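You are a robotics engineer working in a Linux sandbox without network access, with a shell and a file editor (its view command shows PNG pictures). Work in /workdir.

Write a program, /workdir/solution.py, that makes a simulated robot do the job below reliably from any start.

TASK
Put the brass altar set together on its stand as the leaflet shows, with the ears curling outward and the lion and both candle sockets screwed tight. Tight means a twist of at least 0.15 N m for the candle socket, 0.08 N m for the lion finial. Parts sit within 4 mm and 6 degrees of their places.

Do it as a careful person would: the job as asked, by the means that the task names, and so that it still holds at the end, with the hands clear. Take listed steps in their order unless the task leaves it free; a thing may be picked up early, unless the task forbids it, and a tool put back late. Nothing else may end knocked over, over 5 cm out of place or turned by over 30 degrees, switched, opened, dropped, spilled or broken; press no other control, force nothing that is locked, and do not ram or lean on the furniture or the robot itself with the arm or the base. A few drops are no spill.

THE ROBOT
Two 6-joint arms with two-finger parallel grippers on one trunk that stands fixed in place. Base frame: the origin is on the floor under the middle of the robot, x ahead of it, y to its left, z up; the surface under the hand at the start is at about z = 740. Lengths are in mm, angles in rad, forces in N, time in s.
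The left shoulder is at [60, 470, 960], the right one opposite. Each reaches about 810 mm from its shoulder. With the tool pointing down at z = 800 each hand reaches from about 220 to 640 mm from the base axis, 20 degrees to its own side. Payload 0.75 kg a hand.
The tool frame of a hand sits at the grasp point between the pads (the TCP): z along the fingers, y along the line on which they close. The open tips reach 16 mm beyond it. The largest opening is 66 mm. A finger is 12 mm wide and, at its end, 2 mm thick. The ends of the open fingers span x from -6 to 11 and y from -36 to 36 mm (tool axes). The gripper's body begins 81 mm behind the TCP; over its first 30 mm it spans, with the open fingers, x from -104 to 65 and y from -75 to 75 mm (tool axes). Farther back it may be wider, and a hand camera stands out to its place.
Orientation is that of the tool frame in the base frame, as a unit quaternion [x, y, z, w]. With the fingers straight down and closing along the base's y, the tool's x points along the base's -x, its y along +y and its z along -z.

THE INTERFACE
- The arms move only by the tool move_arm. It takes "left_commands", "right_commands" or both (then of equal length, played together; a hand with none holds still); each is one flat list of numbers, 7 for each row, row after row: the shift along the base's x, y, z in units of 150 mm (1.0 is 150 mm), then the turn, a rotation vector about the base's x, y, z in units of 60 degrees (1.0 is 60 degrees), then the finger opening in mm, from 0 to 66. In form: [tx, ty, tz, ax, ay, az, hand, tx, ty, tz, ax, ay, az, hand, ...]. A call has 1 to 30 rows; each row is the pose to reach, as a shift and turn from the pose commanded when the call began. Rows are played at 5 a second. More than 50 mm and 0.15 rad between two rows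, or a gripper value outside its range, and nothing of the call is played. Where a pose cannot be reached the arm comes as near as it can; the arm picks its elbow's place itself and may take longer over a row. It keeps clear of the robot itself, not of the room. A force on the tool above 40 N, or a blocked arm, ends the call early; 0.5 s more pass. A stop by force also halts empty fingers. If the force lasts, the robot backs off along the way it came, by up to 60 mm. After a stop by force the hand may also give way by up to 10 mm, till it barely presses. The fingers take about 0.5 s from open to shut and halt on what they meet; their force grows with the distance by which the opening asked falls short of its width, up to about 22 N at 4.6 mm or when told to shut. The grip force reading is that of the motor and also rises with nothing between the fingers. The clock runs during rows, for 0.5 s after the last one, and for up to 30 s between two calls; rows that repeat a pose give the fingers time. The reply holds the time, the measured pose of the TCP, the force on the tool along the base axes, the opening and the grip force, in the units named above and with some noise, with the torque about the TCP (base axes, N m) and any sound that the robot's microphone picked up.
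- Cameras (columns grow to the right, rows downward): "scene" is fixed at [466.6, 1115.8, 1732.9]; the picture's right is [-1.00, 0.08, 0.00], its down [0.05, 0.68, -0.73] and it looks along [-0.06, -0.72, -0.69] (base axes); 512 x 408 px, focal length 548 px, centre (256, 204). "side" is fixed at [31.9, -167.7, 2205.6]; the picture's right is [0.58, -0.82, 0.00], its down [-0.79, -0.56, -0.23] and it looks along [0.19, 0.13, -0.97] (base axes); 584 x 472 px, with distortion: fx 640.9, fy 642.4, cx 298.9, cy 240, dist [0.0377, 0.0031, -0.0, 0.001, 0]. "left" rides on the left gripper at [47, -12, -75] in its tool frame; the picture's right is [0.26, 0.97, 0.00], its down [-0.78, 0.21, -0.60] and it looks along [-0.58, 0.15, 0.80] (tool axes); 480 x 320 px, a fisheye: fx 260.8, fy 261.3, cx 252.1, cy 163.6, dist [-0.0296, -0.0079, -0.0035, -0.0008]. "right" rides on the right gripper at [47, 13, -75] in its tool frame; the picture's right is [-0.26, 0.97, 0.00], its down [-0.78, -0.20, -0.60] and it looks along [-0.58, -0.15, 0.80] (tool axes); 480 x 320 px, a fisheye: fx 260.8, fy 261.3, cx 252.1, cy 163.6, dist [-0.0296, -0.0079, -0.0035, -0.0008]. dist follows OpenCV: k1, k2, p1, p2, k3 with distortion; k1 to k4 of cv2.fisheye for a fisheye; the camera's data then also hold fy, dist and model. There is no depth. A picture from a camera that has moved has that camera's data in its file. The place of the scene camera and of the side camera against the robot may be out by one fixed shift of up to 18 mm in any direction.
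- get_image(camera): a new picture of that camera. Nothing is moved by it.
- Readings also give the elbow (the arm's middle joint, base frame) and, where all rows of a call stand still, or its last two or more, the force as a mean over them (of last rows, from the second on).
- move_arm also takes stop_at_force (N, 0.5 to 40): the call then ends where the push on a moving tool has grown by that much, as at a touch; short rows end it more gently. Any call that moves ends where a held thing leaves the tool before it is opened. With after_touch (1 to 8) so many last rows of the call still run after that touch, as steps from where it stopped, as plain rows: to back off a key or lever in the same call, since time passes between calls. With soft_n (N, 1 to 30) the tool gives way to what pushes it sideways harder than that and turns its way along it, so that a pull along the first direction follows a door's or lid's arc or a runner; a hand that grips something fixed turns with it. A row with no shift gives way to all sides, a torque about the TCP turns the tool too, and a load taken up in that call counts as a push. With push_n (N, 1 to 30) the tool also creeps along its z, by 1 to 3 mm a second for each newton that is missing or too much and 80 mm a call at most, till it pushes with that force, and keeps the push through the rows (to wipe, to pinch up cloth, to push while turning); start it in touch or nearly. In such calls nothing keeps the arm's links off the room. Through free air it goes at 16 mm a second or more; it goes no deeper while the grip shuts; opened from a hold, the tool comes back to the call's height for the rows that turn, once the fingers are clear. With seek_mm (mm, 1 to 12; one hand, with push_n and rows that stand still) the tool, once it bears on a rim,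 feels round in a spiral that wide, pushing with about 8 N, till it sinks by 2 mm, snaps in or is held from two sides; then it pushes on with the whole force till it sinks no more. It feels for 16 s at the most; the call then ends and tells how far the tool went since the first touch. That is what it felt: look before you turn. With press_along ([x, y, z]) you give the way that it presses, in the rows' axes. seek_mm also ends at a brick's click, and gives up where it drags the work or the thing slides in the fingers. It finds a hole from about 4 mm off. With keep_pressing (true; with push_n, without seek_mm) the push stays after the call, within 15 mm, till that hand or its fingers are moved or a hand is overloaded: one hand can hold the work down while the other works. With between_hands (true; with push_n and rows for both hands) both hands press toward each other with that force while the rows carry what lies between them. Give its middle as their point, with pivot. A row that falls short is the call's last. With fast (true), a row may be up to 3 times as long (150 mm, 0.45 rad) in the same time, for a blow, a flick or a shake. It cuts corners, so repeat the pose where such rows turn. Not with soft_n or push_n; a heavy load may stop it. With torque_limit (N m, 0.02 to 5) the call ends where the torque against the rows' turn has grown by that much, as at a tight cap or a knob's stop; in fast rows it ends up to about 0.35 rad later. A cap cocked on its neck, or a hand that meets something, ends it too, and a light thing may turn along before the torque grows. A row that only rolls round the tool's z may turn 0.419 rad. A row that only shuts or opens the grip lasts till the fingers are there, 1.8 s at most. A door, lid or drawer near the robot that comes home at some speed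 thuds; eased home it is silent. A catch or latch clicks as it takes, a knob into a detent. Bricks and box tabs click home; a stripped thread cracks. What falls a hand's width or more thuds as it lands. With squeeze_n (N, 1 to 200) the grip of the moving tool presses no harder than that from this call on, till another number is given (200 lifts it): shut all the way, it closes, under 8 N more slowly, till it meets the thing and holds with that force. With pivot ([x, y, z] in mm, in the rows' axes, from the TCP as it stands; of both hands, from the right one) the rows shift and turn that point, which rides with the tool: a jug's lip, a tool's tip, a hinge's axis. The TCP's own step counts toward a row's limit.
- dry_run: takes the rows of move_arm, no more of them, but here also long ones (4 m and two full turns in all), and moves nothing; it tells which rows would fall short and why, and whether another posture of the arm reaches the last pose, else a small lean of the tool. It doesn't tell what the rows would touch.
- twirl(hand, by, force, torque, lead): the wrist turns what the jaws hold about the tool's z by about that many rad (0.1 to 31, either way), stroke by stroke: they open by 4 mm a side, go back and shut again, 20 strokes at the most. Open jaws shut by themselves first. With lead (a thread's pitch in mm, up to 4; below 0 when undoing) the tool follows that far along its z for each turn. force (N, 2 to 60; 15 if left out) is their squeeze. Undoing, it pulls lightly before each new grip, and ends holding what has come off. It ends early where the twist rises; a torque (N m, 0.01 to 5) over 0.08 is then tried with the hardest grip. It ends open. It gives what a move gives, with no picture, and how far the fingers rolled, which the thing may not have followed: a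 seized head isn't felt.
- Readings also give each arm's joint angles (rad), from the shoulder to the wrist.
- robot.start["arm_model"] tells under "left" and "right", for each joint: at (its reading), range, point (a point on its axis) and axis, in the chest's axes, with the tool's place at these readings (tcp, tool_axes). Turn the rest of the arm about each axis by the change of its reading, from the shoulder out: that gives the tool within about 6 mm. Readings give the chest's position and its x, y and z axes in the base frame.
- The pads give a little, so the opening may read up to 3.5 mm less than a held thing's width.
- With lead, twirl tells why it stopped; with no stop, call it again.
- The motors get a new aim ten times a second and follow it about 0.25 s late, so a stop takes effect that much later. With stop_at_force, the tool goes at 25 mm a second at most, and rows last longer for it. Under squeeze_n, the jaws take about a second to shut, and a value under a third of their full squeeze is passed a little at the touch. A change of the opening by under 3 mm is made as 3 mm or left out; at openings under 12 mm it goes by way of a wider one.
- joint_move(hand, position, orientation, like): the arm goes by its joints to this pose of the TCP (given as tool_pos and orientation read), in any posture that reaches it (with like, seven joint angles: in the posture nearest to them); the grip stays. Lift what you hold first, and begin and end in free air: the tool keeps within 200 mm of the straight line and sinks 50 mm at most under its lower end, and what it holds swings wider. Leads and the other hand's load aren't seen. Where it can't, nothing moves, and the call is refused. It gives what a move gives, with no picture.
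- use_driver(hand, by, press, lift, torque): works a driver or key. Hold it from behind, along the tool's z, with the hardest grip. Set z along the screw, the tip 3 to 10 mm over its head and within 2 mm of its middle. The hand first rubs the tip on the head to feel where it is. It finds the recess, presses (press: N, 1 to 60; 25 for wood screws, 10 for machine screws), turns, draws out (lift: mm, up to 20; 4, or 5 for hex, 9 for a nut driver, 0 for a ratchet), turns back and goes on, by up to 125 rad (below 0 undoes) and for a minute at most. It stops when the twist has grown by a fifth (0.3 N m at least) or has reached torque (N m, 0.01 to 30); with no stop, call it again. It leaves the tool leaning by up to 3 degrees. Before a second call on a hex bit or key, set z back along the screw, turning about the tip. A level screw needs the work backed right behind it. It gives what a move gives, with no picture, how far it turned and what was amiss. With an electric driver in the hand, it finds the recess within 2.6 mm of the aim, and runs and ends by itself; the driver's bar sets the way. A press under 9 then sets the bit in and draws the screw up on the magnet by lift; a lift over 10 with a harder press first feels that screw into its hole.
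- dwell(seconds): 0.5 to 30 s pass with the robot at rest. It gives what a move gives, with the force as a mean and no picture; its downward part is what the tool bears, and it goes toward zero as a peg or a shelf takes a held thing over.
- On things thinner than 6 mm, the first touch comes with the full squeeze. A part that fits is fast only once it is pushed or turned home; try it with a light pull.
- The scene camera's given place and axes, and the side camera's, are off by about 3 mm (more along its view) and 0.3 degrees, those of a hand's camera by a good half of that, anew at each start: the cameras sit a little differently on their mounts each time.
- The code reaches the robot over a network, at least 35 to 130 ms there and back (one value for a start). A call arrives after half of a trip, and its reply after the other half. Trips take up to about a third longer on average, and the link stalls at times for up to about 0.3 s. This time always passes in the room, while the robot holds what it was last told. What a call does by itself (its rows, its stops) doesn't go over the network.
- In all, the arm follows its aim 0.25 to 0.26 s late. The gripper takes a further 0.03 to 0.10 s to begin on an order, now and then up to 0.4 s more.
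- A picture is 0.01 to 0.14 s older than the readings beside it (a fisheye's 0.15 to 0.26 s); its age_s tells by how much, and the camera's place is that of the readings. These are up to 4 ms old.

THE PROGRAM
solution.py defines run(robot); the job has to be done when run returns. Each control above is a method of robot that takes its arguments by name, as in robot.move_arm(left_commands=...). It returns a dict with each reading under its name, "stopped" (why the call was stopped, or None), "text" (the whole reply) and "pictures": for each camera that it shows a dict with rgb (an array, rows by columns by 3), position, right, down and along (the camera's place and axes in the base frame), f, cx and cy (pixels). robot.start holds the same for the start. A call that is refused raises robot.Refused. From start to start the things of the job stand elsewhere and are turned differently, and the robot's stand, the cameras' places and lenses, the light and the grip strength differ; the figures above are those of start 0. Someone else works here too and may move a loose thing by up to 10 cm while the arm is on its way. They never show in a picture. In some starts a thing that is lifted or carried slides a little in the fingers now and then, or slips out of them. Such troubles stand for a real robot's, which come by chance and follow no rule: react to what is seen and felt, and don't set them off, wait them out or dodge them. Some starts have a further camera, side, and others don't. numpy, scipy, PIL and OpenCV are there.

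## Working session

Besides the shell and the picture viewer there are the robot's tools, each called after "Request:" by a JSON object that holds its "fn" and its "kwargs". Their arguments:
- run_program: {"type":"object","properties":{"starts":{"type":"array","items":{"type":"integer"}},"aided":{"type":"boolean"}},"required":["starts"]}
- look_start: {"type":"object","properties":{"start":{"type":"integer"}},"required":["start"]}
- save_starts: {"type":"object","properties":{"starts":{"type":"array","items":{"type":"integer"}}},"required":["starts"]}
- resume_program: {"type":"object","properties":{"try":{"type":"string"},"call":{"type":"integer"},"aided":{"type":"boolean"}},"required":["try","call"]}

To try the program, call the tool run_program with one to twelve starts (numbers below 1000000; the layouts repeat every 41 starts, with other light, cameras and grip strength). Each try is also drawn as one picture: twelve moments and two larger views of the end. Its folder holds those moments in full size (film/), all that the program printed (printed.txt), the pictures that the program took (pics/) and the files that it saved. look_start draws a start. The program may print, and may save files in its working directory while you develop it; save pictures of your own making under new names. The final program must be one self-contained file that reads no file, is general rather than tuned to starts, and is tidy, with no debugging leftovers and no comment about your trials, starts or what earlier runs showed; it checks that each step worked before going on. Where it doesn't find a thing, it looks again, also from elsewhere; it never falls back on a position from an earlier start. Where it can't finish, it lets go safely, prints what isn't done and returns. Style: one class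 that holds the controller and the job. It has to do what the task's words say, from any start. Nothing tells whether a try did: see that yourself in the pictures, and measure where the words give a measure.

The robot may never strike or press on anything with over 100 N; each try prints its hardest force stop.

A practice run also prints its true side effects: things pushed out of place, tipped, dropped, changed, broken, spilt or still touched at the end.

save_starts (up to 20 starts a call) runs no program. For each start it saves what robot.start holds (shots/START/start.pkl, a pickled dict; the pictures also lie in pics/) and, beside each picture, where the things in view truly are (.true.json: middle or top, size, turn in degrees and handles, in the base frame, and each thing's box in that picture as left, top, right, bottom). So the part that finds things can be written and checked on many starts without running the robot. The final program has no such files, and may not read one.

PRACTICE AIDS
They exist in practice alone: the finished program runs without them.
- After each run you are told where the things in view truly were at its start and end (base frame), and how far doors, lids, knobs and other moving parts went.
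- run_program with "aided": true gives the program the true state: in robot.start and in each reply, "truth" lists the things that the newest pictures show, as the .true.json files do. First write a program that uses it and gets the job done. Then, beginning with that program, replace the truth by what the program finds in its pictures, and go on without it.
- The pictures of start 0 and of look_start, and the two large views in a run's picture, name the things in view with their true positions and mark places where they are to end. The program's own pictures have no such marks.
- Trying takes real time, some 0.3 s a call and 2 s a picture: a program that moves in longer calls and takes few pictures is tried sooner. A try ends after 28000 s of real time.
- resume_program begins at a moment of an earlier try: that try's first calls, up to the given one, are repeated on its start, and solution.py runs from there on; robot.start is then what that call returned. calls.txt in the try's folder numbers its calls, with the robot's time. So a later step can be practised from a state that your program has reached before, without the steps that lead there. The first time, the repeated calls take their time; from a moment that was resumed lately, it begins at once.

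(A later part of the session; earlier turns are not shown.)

```bash
cd /workdir; ls; wc -l src/*
```

```text
build
build.py
dev
old
pics
runs
shots
snap
solution.py
src
start0
v
   244 src/a_geom.py
   162 src/b_see.py
   141 src/c_arm.py
   159 src/d_parts.py
   518 src/e_job.py
   328 src/f_plan.py
   501 src/g_work.py
  2053 total
```

```bash
cd /workdir; cat src/g_work.py | sed -n 1,420p
```

```text
    # ------------------------------------------------------------ looking

    def survey(self):
        """Pictures of the whole table from both hands."""
        cams = []
        for arm, other in (self.arms, self.arms[::-1]):
            self.swing(other, [REST * MIRROR[other.hand]], opening=66)
            for q in SURVEY * MIRROR[arm.hand]:
                self.swing(arm, [q], opening=66)
                cams.append(self.picture(arm))
        return cams

    def study(self, cams):
        if not self.find_stand(cams):
            raise RuntimeError("the stand isn't to be seen")
        self.search(cams)
        self.reabsorb(cams)
        self.search(cams)
        self.search(cams, split=True)
        self.map_room([self.pose_camera(cam) for cam in cams])

    def follow(self, cams, thing, reach):
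        """Fits a thing to the last of these pictures. Where they bear it out clearly better after a shift within a
        reach, it is taken to have shifted. Notes how well they bear it out."""
        before, frame, start = self.belief(), PADS if thing.holder else pose(thing.T[:3, 3]), thing.T
        self.loosen([thing], 0.02 * SLIDE * bool(thing.holder) if reach is None else 0.07 * reach, frame)
        self.absorb(cams[-1], [thing])
        stay = thing.proof = self.borne_out(cams, thing)
        if reach is None or stay > (0.9 if thing.holder else 0.55):
            return
        best = self.belief()
        self.believe(before)
        carrier, shape = self.tool(thing.holder) if thing.holder else np.eye(4), thing.form.mesh
        poses = [best_pose([self.pose_camera(cam, thing) for cam in cams], shape, carrier @ start, carrier @ frame, reach,
                           self.rng, 5)[0]]
        poses += [raised(carrier @ start, share * reach[5]) for share in (-1.4, -0.9, -0.45, 0.5, 1.1) if reach[5] > 2]
        poses += [carrier @ about(frame, pose(turn=(0, side * reach[1], 0))) @ start for side in (-0.5, 0.5) if thing.holder]
        for T in poses:
            self.believe(before)
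            self.put(thing, inverse(carrier) @ T, np.minimum(0.2 * reach, spread(3, 1.5)), thing.holder, frame)
            for cam in cams:
                self.absorb(cam, [thing])
            proof = self.borne_out(cams, thing)
            if proof > max(stay + 0.1 + 0.13 / len(cams), thing.proof, 0.25):
                thing.proof, best = proof, self.belief()
        self.believe(best)
        if thing.proof > stay: self.say("shifted", thing.kind, round(stay, 2), round(thing.proof, 2), twist_of(inverse(frame) @ thing.T @ inverse(start) @ frame) / spread(1, 1))  # dev

    def look(self, arm, thing=None, reach=None, also=()):
        """Takes a picture and learns from it; a thing may be sought in it within a reach. A loose thing that several
        pictures in a row don't show has been moved."""
        cam = self.picture(arm)
        self.absorb(cam, [other for other in self.things if other is not thing])
        if thing:
            self.follow([*also, cam], thing, reach)
        for other in self.things[1:]:
            if not (other is thing or other.lost or other.holder or other.seat or other.fit is None):
                other.missed = (other.missed + 1) * (other.fit < 0.15 and self.borne_out([cam], other) < 0.1)
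                if other.missed > 2:
                    self.lose(other)
        return cam

    def lose(self, thing):
        """Notes that a thing isn't where it was. The rack and what stands in it are lost together."""
        self.say("lost", thing.kind, thing.T[:3, 3])  # dev
        rack = self.rack
        racked = [rack] + [other for other in self.things[2:] if not (other.lost or other.holder or rack.lost)
                           and (abs(carry(inverse(rack.T), other.T[:3, 3])) < (100, 20, 12)).all()]
        for other in racked if any(thing is other for other in racked) else [thing]:
            other.lost = True
        self.unseat(thing)

    def seek(self, thing):
        """Looks for a lost thing round the place where it was last, and then all over the table."""
        cams, lines = [], []
        spot = np.r_[thing.T[:2, 3], TABLE_Z + 20]
        for arm in sorted(self.arms, key=lambda arm: length(SHOULDER[arm.hand][:3, 3] - spot)):
            self.park(self.other(arm))
            for steep in (1.0, 0.75, 0.75):
                q = self.viewpoint(arm, [spot], lines[-2:], steep, 260.0) if spot[0] else None
                if q is not None:
                    self.travel(arm, q, 66)
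                    cams.append(self.look(arm))
                    lines.append(unit((spot - cams[-1].T[:3, 3]) * [1, 1, 0]))
            if self.found(cams, thing):
                return
        for arm in self.arms[::-1]:
            self.park(self.other(arm))
            for q in SURVEY * MIRROR[arm.hand]:
                self.travel(arm, q, 66)
                cams.append(self.look(arm))
            if self.found(cams, thing):
                return
        raise RuntimeError(f"the {thing.kind} isn't to be seen")

    def found(self, cams, thing):
        for split in (False, True):
            if cams and thing.lost:
                self.search(cams, split)
        if not thing.lost: self.say("found", thing.kind, thing.T[:3, 3], "lean", round(lean_of(thing.T) / DEG))  # dev
        return not thing.lost

    # ------------------------------------------------------------ taking and placing

    def move(self, arm, *goals, **options):
        """A straight move that has to get there."""
        stopped = self.line(arm, *goals, **options)
        if stopped or length(self.tool(arm)[:3, 3] - goals[-1][:3, 3]) > 9:
            raise RuntimeError(f"the {arm.hand} hand was stopped short")

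    def settle(self, arm, target, within, tries=3):
        """Brings the tool to a pose, as closely as its readings tell."""
        for _ in range(tries):
            miss = twist_of(inverse(target) @ self.tool(arm))
            if length(miss[3:]) < within and length(miss[:3]) < 1.2 * within * DEG:
                break
            self.move(arm, target, speed=12.0)

    def leave(self, arm):
        """Takes a hand out of the narrow place that it is in."""
        steps, arm.way_out = arm.way_out, []
        goals = list(itertools.accumulate(steps, lambda T, step: raised(T, *step), initial=self.tool(arm)))[1:]
        if goals:
            self.line(arm, *goals, speed=10.0)

    def reach_for(self, arm, thing, grasp, width, up):
        """Brings the open fingers round a thing, to the tool pose grasp in its frame, and looks at it on the way."""
        reach = spread((0, 0, 15 * (thing.form.turns < 3)), (12, 12, 0))
        reach = SLIDE if thing.holder else 0.3 * reach if thing.seat else reach
        known, back = self.where(thing), 35 if up else 45
        self.travel(arm, self.joints(arm, raised(known @ grasp, up, back)), opening_for(width))
        self.look(arm, thing, reach)
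        self.say("near", thing.kind, round(thing.proof, 2), thing.fit and round(thing.fit, 2), "moved", twist_of(inverse(known) @ self.where(thing)) / spread(1, 1))  # dev
        if not thing.holder and thing.fit is not None and thing.proof + 0.5 * thing.fit < 0.35:
            self.lose(thing)
            raise RuntimeError(f"the {thing.kind} is no longer where it was")
        self.settle(arm, raised(self.where(thing) @ grasp, up, back), 2.5)
        arm.way_out = [(up, back)]
        self.move(arm, self.where(thing) @ grasp, speed=10.0)
        self.look(arm, thing, 0.4 * reach)
        self.say("at", round(thing.proof, 2), "off", twist_of(inverse(self.where(thing) @ grasp) @ self.tool(arm)) / spread(1, 1))  # dev
        self.settle(arm, self.where(thing) @ grasp, 1.0, 2)

    def shut(self, arm, thing, hold):
        before = self.tool(arm)  # dev
        self.fingers(arm, 0)
        self.say("gap", arm.gap, "of", hold.width, "moved", twist_of(inverse(before) @ self.tool(arm))[3:])  # dev
        if not max(hold.width - 6, 0.4 * hold.width) < arm.gap < hold.width + 6.5:
            raise RuntimeError(f"the fingers missed the {thing.kind}")

    def take_over(self, arm, thing, hold):
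        """Notes that a thing now rides in the fingers, which have centred it."""
        T = inverse(self.tool(arm)) @ self.where(thing)
        T = at(y=-carry(T, hold.point)[1]) @ T
        self.put(thing, T, spread((1.0, 1.5, 2.0), (0.8, 0.3, 0.6)), arm, pose(carry(T, hold.point)))
        arm.held, arm.hold = thing, hold

    def unseat(self, thing):
        if thing.seat:
            thing.seat.thing, thing.seat.done, thing.seat = None, False, None

    def pick(self, arm, thing, hold):
        costs, places = self.pick_costs(arm, thing)
        index = next(k for k, option in enumerate(thing.form.holds) if option is hold)
        grasp = inverse(thing.T) @ places[costs[index].argmin()] @ hold.T
        self.park(self.other(arm))
        self.shunned.append((thing, arm, hold))
        self.reach_for(arm, thing, grasp, hold.width, 35)
        self.shut(arm, thing, hold)
        self.take_over(arm, thing, hold)
        arm.way_out = [((thing.seat.rise if thing.seat else 15) + 20, 0)]
        self.unseat(thing)
        self.leave(arm)
        self.look(arm, thing, SLIDE)
        self.say("held", round(thing.proof, 2), "in hand", twist_of(grasp @ thing.T) / spread(1, 1), "gap", arm.gap)  # dev
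        self.shunned.pop()

    def slide(self, arm, thing, hold, turn, place):
        """Drags a thing to another place on the table, with most of its weight on the hand."""
        self.park(self.other(arm))
        self.shunned.append((thing, arm, hold))
        self.reach_for(arm, thing, turn @ hold.T, hold.width, 35)
        self.shut(arm, thing, hold)
        start, grasp = self.tool(arm), inverse(thing.T) @ self.tool(arm)
        arm.press = -6.0 * thing.form.kg
        self.line(arm, raised(start, 2), raised(place @ grasp, 2), speed=8.0, learn=False)
        self.say("slid", twist_of(inverse(place) @ self.tool(arm) @ inverse(grasp)) / spread(1, 1), "F", arm.force, "gap", arm.gap)  # dev
        arm.press, end = 0.0, self.tool(arm)
        self.line(arm, raised(end, start[2, 3] - end[2, 3] - 1), speed=5.0, learn=False)
        self.fingers(arm, opening_for(hold.width))
        T, known = self.tool(arm) @ inverse(grasp), thing.T
        self.set_down(thing, at(*T[:2, 3], known[2, 3], yaw_of(T @ inverse(known))) @ pose(-known[:3, 3]) @ known, 4.0)
        self.leave(arm)
        self.look(arm, thing, spread((0, 0, 20), (15, 15, 0)))
        self.say("dragged", round(thing.proof, 2), twist_of(inverse(place) @ thing.T) / spread(1, 1))  # dev
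        self.shunned.pop()

    def hand_over(self, arm, T, hold):
        """Holds a thing out at a pose, where the other hand takes it."""
        thing, taker = arm.held, self.other(arm)
        self.park(taker)
        self.travel(arm, self.joints(arm, T @ inverse(thing.T)))
        self.look(arm, thing, SLIDE)
        self.settle(arm, T @ inverse(thing.T), 3.0)
        self.reach_for(taker, thing, hold.T, hold.width, 0)
        self.shut(taker, thing, hold)
        taker.way_out, arm.way_out, arm.held = [], [(0, 45)], None
        self.take_over(taker, thing, hold)
        self.fingers(arm, opening_for(arm.hold.width))
        self.look(arm, thing, SLIDE)
        self.leave(arm)
        self.look(taker, thing, SLIDE)
        self.say("taken", round(thing.proof, 2), "in hand", twist_of(hold.T @ thing.T) / spread(1, 1), "gap", taker.gap)  # dev

    def offset(self, thing, seat):
        """Where a thing's foot is against its seat, along the base's axes."""
        return self.where(thing)[:3, 3] - self.goal(seat)[:3, 3]

    def align(self, arm, seat, target, lines):
        """Brings the held thing just over its seat's mouth, while the other hand watches from the side, across
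        the lines of sight that have been used."""
        thing, viewer = arm.held, self.other(arm)
        self.look(arm, thing, SLIDE)
        self.settle(arm, target(seat.rise + 7), 1.5, 2)
        own = self.look(arm, thing)
        foot = self.where(thing)[:3, 3]
        points = [foot + 4 * UP, foot - 11 * UP, carry(self.where(thing), thing.form.mesh.middle)]
        lines += [] if lines else [unit(foot - own.T[:3, 3])]
        q = self.viewpoint(viewer, points, lines[-2:], 0.3) if seat.base else None
        if q is not None:
            self.travel(viewer, q, 66)
            before, proof = self.offset(thing, seat), thing.proof  # dev
            cam = self.look(viewer, thing, SLIDE, [own])
            lines.append(unit(foot - cam.T[:3, 3]))
            self.say("view", round(proof, 2), round(thing.proof, 2), length(foot - cam.T[:3, 3]).round(), "cos", (lines[-1] @ lines[0]).round(2), "changed", self.offset(thing, seat) - before)  # dev
        for attempt in range(6):
            self.move(arm, target(seat.rise + 10), target(seat.rise + 3), speed=5.0, rest=3)
            self.look(arm if q is None or attempt % 2 else viewer, thing)
            self.say("hover", self.offset(thing, seat) - seat.rise * UP, "lean", (lean_of(self.where(thing)) / DEG).round(1))  # dev
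            tilt = lean_of(inverse(self.goal(seat)) @ self.where(thing))
            if length(self.offset(thing, seat)[:2]) < seat.play * (1 + 0.1 * attempt) and tilt < (1.3 + 0.2 * attempt) * DEG:
                break

    def place(self, arm, seat):
        """Sets the held thing into its seat, or down on the table."""
        thing, lines = arm.held, []
        turn = self.turns_at(seat, thing)[self.seat_costs(arm, thing, seat, [self.grip_on(thing)])[0].argmin()]

        def target(height):
            return raised(self.goal(seat) @ turn @ inverse(thing.T), height)

        def lowered(height, speed, within):
            self.line(arm, target(height), speed=speed, learn=False)
            self.jog(seat)
            self.look(arm, thing, SLIDE)
            tell("lowered")  # dev
            return not seat.base or self.offset(thing, seat)[2] < within

        def tell(what):  # dev
            self.say(what, "off", twist_of(inverse(self.goal(seat) @ turn) @ self.where(thing)) / spread(1, 1), "F", arm.force, "proof", round(thing.proof, 2))  # dev

        self.park(self.other(arm))
        self.travel(arm, self.joints(arm, target(seat.rise + 20)))
        depth = seat.rise - seat.rest
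        for attempt in range(4):
            arm.way_out = [(max(25, seat.rise + 15), 0)]
            self.align(arm, seat, target, lines)
            if lowered(seat.rise - min(9, depth + 3), 3.0, seat.rise - min(4, depth / 2)):
                self.park(self.other(arm))
                if depth < 7 or any(lowered(-push, 8.0, 3.0) for push in (3, 8)):
                    break
            self.line(arm, target(seat.rise + 8), speed=6.0, learn=False)
        else:
            arm.way_out = [(20, 0)]
            raise RuntimeError(f"the {thing.kind} doesn't go in")
        self.let_go(arm, seat)
        arm.way_out = [(35, 35)]
        self.leave(arm)
        self.look(arm, thing, spread(6, 6))
        tell("left")  # dev
        arm.way_out = [(seat.rise - 30, 0)] * (seat.rise > 30)
        self.leave(arm)
        if seat.base:
            seat.done = self.sits(seat, arm) and not thing.form.thread

    def let_go(self, arm, seat):
        """Opens the fingers. A thing that is in its seat comes to rest there, within its play."""
        thing, T, doubt = arm.held, self.where(arm.held), spread(2, 1.5)
        if seat.base:
            goal, aside = self.goal(seat), self.offset(thing, seat)[:2]
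            T = at(*goal[:2, 3] + aside / max(1, length(aside) / 1.5), goal[2, 3] + seat.rest, yaw_of(T))
            tilt = 1.5 if thing.kind in ("ear", "candle") else 0.2
            thing.seat, seat.thing, doubt = seat, thing, spread((tilt, tilt, 1.5 * (thing.form.turns < 3)), (0.9, 0.9, 0.4))
        arm.held = None
        self.put(thing, T, doubt, frame=pose(T[:3, 3]))
        self.jog(seat)
        self.fingers(arm, opening_for(arm.hold.width))

    def jog(self, seat):
        """Allows that the things under a seat have been pushed about in their play, together and singly."""
        bases = self.bases_of(seat)
        for base in bases:
            self.loosen([base], spread((0.03, 0.03, 0.2 * (base.form.turns < 3)), (0.2, 0.2, 0.03)))
        stack = sorted((base for base in bases if base.kind != "stand"), key=lambda base: base.T[2, 3])
        if stack:
            self.loosen(stack, spread((0.15, 0.15, 0.6 * (stack[0].form.turns < 3)), (0.5, 0.5, 0.03)))

    def sits(self, seat, arm):
        """Whether a part is seen to sit in its seat. In doubt, a hand looks at it from elsewhere."""
        thing, lines = seat.thing, []
        for _ in range(3):
            offset = self.offset(thing, seat)
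            if thing.proof > 0.2 and length(offset[:2]) < 3.5 and offset[2] < seat.rest + 3 and lean_of(thing.T) < 5 * DEG:
                return True
            top = carry(thing.T, thing.form.mesh.V.max(0) * UP)
            q = self.viewpoint(arm, [top], lines, 0.5) if len(lines) < 2 else None
            if q is not None:
                self.travel(arm, q, 66)
                lines.append(unit(top - self.look(arm, thing, spread(6, 6)).T[:3, 3]))
                self.say("checked", thing.kind, round(thing.proof, 2), self.offset(thing, seat), round(lean_of(thing.T) / DEG, 1))  # dev
        if thing.proof < 0.2:
            self.lose(thing)
        return False

    # ------------------------------------------------------------ screwing

    def turn(self, arm, axis, angle, speed, **options):
        """Turns the tool clockwise about an upright axis. Returns why it stopped and how far it turned."""
        start = self.tool(arm)
        way = self.joints(arm, about(axis, at(yaw=-np.linspace(0, angle, 60))) @ start)
        stopped = self.play(arm, self.paced(arm, np.unwrap(way, axis=0), speed), learn=False, **options)
        return stopped, (20 * DEG - yaw_of(self.tool(arm) @ inverse(start))) % (2 * np.pi) - 20 * DEG

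    def stroke(self, arm, thing, span, drags, late, steps):
        """Turns a gripped part by up to an angle while pressing on it. Late on its thread it goes in small steps, so
        many at first and whenever the twist rises. Drags collects the wrist's twists while the part runs freely.
        Returns the angle, and whether the part took a firm twist."""
        thread, axis, turned, twists, firm = thing.form.thread, pose(thing.T[:3, 3]), 0.0, [0.0, 0.0], False
        start = self.tool(arm)[2, 3]
        while span - turned > 3 * DEG and not firm:
            arm.press = min(thread.press[0] + 3 * sum(twist > 0.08 for twist in twists), thread.press[1])
            if steps:
                stopped, angle = self.turn(arm, axis, 3.5 * DEG, 12.0, rest=1)
            else:
                stopped, angle = self.turn(arm, axis, min(span - turned, 180 * DEG), 38.0, rest=1,
                                           torque_limit=0.07 if late else 0.2)
            along = -self.tool(arm)[:3, 2]
            turned += angle
            twists.append((arm.torque @ along - np.median(drags)) / along[2])
            firm = twists[-1] > 0.45 or min(twists[-3:]) > thread.twist + 0.09
            self.say("turned", round(turned / DEG), "twist", round(twists[-1], 2), "F", arm.force[2], "gap", arm.gap, "z", round(self.tool(arm)[2, 3] - axis[2, 3], 1))  # dev
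            if (stopped and "torque" not in stopped or arm.gap < thread.holds[0].width - 5
                    or self.tool(arm)[2, 3] < start - 6):
                break
            if not stopped and not steps and not late:
                drags.append(arm.torque @ along)
            steps = 3 if stopped or twists[-1] > 0.07 else max(steps - 1, 0)
        arm.press = 0.0
        self.play(arm, arm.q[None], learn=False, rest=1)
        return turned, firm

    def screw(self, seat):
        """Screws the part that stands on its thread down, stroke by stroke, until it takes a firm twist, and does so
        again at once with a new grip."""
        thing, thread = seat.thing, seat.thing.form.thread
        arm, hold, yaws = self.best_stroke(seat)
        self.say("screw", arm.hand, "pitch", np.round(lean_of(hold.T @ DOWN) / DEG), "span", round((yaws[0] - yaws[-1]) / DEG))  # dev
        self.park(self.other(arm))
        drags, total, firm, reach = [0.1], 0.0, 0, spread((0, 0, 25 * (thing.form.turns < 3)), (2, 2, 2))
        while firm < 2:
            if total > 2 * np.pi * (seat.rest + 3):
                raise RuntimeError(f"the {thing.kind} doesn't get tight")
            first = 0
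            if thread.flats is not None:
                off = abs(wrap(yaws[:-6, None] - yaw_of(thing.T) - thread.flats, np.pi)).min(1)
                first = np.argmin(np.maximum(off, 8 * DEG) + 0.12 * (yaws[0] - yaws[:-6]))
            poses = pose(thing.T[:3, 3]) @ at(yaw=yaws) @ hold.T
            if total:
                way = self.joints(arm, poses[first:max(last, first) + 1][::-1])
                self.swing(arm, way, 42.0)
                self.look(arm, thing, reach)
                self.say("stroke", "off", self.offset(thing, seat), "yaw", round(yaw_of(thing.T) / DEG), "total", round(total / DEG), "proof", round(thing.proof, 2))  # dev
                self.settle(arm, pose(thing.T[:3, 3]) @ at(yaw=yaws[first]) @ hold.T, 1.2, 2)
            else:
                self.reach_for(arm, thing, inverse(thing.T) @ poses[first], hold.width + 2, 35)
            self.shut(arm, thing, hold)
            height = self.offset(thing, seat)[2]
            angle, took = self.stroke(arm, thing, yaws[first] - yaws[-1], drags, height < 1.7, 5 * firm)
            firm = (firm * (angle < 50 * DEG) + 1) * took
            self.fingers(arm, opening_for(hold.width + 2), 2)
            total, last = total + max(angle, 20 * DEG), min(first + int(angle / (5 * DEG)), len(yaws) - 1)
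            thing.T = raised(thing.T, -min(angle / (2 * np.pi), max(height, 0))) @ at(yaw=-angle * (thing.form.turns < 3))
            self.loosen([thing], spread((0.2, 0.2, 8 * (thing.form.turns < 3)), (0.5, 0.5, 0.25)))
            self.jog(seat)
        self.leave(arm)
        self.look(arm, thing, reach)
        self.say("tight", "total", round(total / DEG), "off", self.offset(thing, seat), "yaw", round(yaw_of(thing.T) / DEG))  # dev
        seat.done = self.sits(seat, arm) and self.offset(thing, seat)[2] < 2

    # ------------------------------------------------------------ the job

    def next_leg(self, seats):
        """A thing for one of these seats, which are for one kind of part, and its first leg."""
        things = [thing for thing in self.all_of(seats[0].kind) if not (thing.seat and thing.seat.done or thing.lost)]
        legs = [[self.plan(thing, seat, relay=False) for seat in seats] for thing in things]
        pairings = [list(zip(range(len(things)), order)) for order in itertools.permutations(range(len(seats)))]
        pairs = min(pairings, key=lambda pairs: sum(min(legs[t][s].cost, 12) for t, s in pairs))
        t, s = min(pairs, key=lambda pair: (not things[pair[0]].holder, not things[pair[0]].seat,
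                                            legs[pair[0]][pair[1]].cost))
        return things[t], self.plan(things[t], seats[s]) if legs[t][s].cost > RELAY_COST + 1.5 else legs[t][s]

    def carry_out(self, thing, leg):
        """Takes a thing along a leg of its way, unless it sits so in the fingers that the leg needs a new plan."""
        if leg.cost == np.inf:
            raise RuntimeError(f"no hand can bring the {thing.kind} to its place")
        self.say("leg", thing.kind, leg.arm.hand, "cost", round(leg.cost, 2), "pitch", np.round(lean_of(leg.hold.T @ DOWN) / DEG), "width", leg.hold.width, "swap" if hasattr(leg, "swap") else "slide" if hasattr(leg, "slide") else "relay" if leg.seat.base is None else "")  # dev
        if hasattr(leg, "slide"):
            return self.slide(leg.arm, thing, leg.hold, *leg.slide)
        picked = not thing.holder
        if picked:
```

```bash
cd /workdir; cat src/g_work.py | sed -n 420,505p; cat dev/wrap.py
```

```text
        if picked:
            self.pick(leg.arm, thing, leg.hold)
        if hasattr(leg, "swap"):
            return self.hand_over(leg.arm, *leg.swap)
        if not picked or self.seat_costs(leg.arm, thing, leg.seat, [self.grip_on(thing)]).min() < leg.cost + 2:
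            self.place(leg.arm, leg.seat)

    def hemmed_in(self):
        """A loose thing that the parts before it would put out of reach, and its leg to a better place."""
        for thing in self.things[2:]:
            if not (thing.lost or thing.seat or thing.kind == "ear"):
                last = max(k for k, seat in enumerate(self.seats) if seat.kind == thing.kind)
                ghosts = [entry for seat in self.seats[:last] if not seat.thing
                          for entry in placed(KINDS[seat.kind].solids, self.goal(seat))]
                with self.supposing(ghosts):
                    later = min((self.pick_costs(arm, thing)[0].min(1) + [hold.cost for hold in thing.form.holds]).min()
                                for arm in self.arms)
                leg = self.plan(thing, None, ghosts=ghosts) if later > 4.5 and ghosts else None
                if leg and leg.cost < later + RELAY_COST:
                    return thing, leg
        return None

    def step(self):
        """Does the next piece of the job."""
        if self.room is None:
            return self.study(self.survey())
        kind = next(seat.kind for seat in self.seats if not seat.done)
        seats = [seat for seat in self.seats if seat.kind == kind and not seat.done]
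        held = next((arm.held for arm in self.arms if arm.held), None)
        needed = {seat.kind for seat in self.seats if not seat.done}
        lost = [thing for thing in self.things if thing.lost and thing.kind in needed]
        loose = [seat for seat in seats if seat.thing and seat.thing.form.thread
                 and length(self.offset(seat.thing, seat)[:2]) < 3.5]
        self.mark(kind)  # dev
        if held:
            self.carry_out(*(self.next_leg(seats) if held.kind == kind else (held, self.plan(held, None))))
        elif lost:
            self.seek(lost[0])
        elif loose:
            self.screw(loose[0])
        else:
            self.carry_out(*(kind in ("burner", "foot") and self.hemmed_in() or self.next_leg(seats)))

    def recover(self):
        """Brings the hands out of where something went wrong."""
        for arm in self.arms:
            arm.press = 0.0
            if not arm.held and arm.opening < 1:
                self.fingers(arm, opening_for(max(arm.gap, arm.hold.width if arm.hold else 0)))
            self.leave(arm)

    def attempt(self, action):
        """Gets the hands free and does something. Returns whether that went well."""
        try:
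            self.recover()
            action()
            return True
        except (RuntimeError, self.robot.Refused) as mishap:
            print(f"Setback: {mishap}.")
            self.say("SETBACK", mishap)  # dev
            return False

    def stand_back(self):
        """Sets down what is still held and takes both hands away."""
        for arm in self.arms:
            while arm.held:
                self.carry_out(arm.held, self.plan(arm.held, None))
        for arm in self.arms:
            self.park(arm)

    def work(self):
        mishaps = 0
        while mishaps < MISHAPS and not all(seat.done for seat in self.seats):
            mishaps += not self.attempt(self.step)
        if self.room is not None:
            any(self.attempt(self.stand_back) for _ in range(3))
        undone = [seat.kind for seat in self.seats if not seat.done]
        print("Not done: " + ", ".join(undone) + "." if undone else "The altar set is together.")


def run(robot):
    AltarJob(robot).work()
import pickle, time, os, sys, traceback, copy
np.set_printoptions(precision=2, suppress=True, linewidth=200)
RESUME, SAID, BEGUN, WALL = None, sys.stdout, time.time(), 7000


def pack(reply):
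    r = dict(reply)
    r['pictures'] = {c: {**p, 'rgb': cv2.imencode('.png', np.asarray(p['rgb']))[1]} for c, p in reply.get('pictures', {}).items()}
    return r


class Logged:
    def __init__(s, robot):
        s.robot, s.start, s.Refused, s.count, s.wall = robot, robot.start, robot.Refused, 0, 0.0
        s.f = open('log.pkl', 'wb'); s.truth = {}; s.clock = 0; s.old = {}
        s.put('start', {}, robot.start)

    def put(s, name, k, r):
        pickle.dump(('call', s.count, name, k, pack(r)), s.f); s.f.flush()
        s.clock = r.get('clock', s.clock)
        if r.get('truth'): s.truth = r['truth']

    def __getattr__(s, name):
        def call(**k):
            t = time.time(); s.count += 1
            if s.count in s.old:
                assert s.old[s.count][0] == name, (s.count, name)
                r = dict(s.old[s.count][2]); r['pictures'] = {c: {**p, 'rgb': cv2.imdecode(p['rgb'], 1)} for c, p in r['pictures'].items()}
                s.put(name, k, r)
                return r
            r = getattr(s.robot, name)(**k); s.wall += time.time() - t
            s.put(name, k, r)
            return r
        return call


class Dev(AltarJob):
    def state(s):
        d = {k: v for k, v in vars(s).items() if k not in ('robot',)}
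        forms = [t.form for t in s.things]
        for t in s.things: t.form = None
        b = pickle.dumps(d)
        for t, f in zip(s.things, forms): t.form = f
        return b

    def restore(s, b):
        vars(s).update(pickle.loads(b))
        for t in s.things: t.form = KINDS[t.kind]
        s.stand, s.rack = s.things[:2]

    def mark(s, tag, *more):
        import zlib
        print(f'== {s.robot.count} t={s.robot.clock:.0f} cpu={time.process_time():.0f} {tag}', file=SAID, flush=True)
        if time.time() - BEGUN > WALL and tag != 'end': raise TimeoutError
        open(f'state_{s.robot.count}.z', 'wb').write(zlib.compress(s.state(), 1))

    def say(s, *a):
        if s.robot.count + 1 in getattr(s.robot, 'old', ()): return
        print(f'[{s.robot.count}]', *a, file=SAID, flush=True)

    def picture(s, arm):
        cam = super().picture(arm); cam.call = s.robot.count
        return cam

    def absorb(s, cam, *a, **k):
        before = [(None if t.lost else inverse(s.pose_camera(cam).T) @ s.where(t)) for t in s.things]
        out = super().absorb(cam, *a, **k)
        if hasattr(s.robot, 'f'):
            pickle.dump(('seen', getattr(cam, 'call', 0), cam.arm.hand, cam.T, [T for _, T in cam.bodies[:4]],
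                         [(t.kind, b, inverse(cam.T) @ s.where(t), t.fit, t.holder is not None) for t, b in zip(s.things, before) if not t.lost]), s.robot.f)
        return out


def run(robot):
    global SAID
    t0, SAID = time.time(), open('said.txt', 'w')
    robot = Logged(robot)
    if RESUME:
        import zlib
        job = Dev.__new__(Dev); job.robot = robot; robot.count = RESUME[1]
        if len(RESUME) > 2:
            with open(f'/workdir/runs/{RESUME[2]}/log.pkl', 'rb') as f:
                while RESUME[3] not in robot.old:
                    r = pickle.load(f)
                    if r[0] == 'call': robot.old[r[1]] = r[2:]
        job.restore(zlib.decompress(open(f'/workdir/runs/{RESUME[0]}/state_{RESUME[1]}.z', 'rb').read()))
    else:
        job = Dev(robot)
    try:
        job.work()
    except Exception:
        print(traceback.format_exc()[-500:])
    job.mark('end')
    print(f'wall {time.time() - t0:.0f} in calls {robot.wall:.0f}')
```

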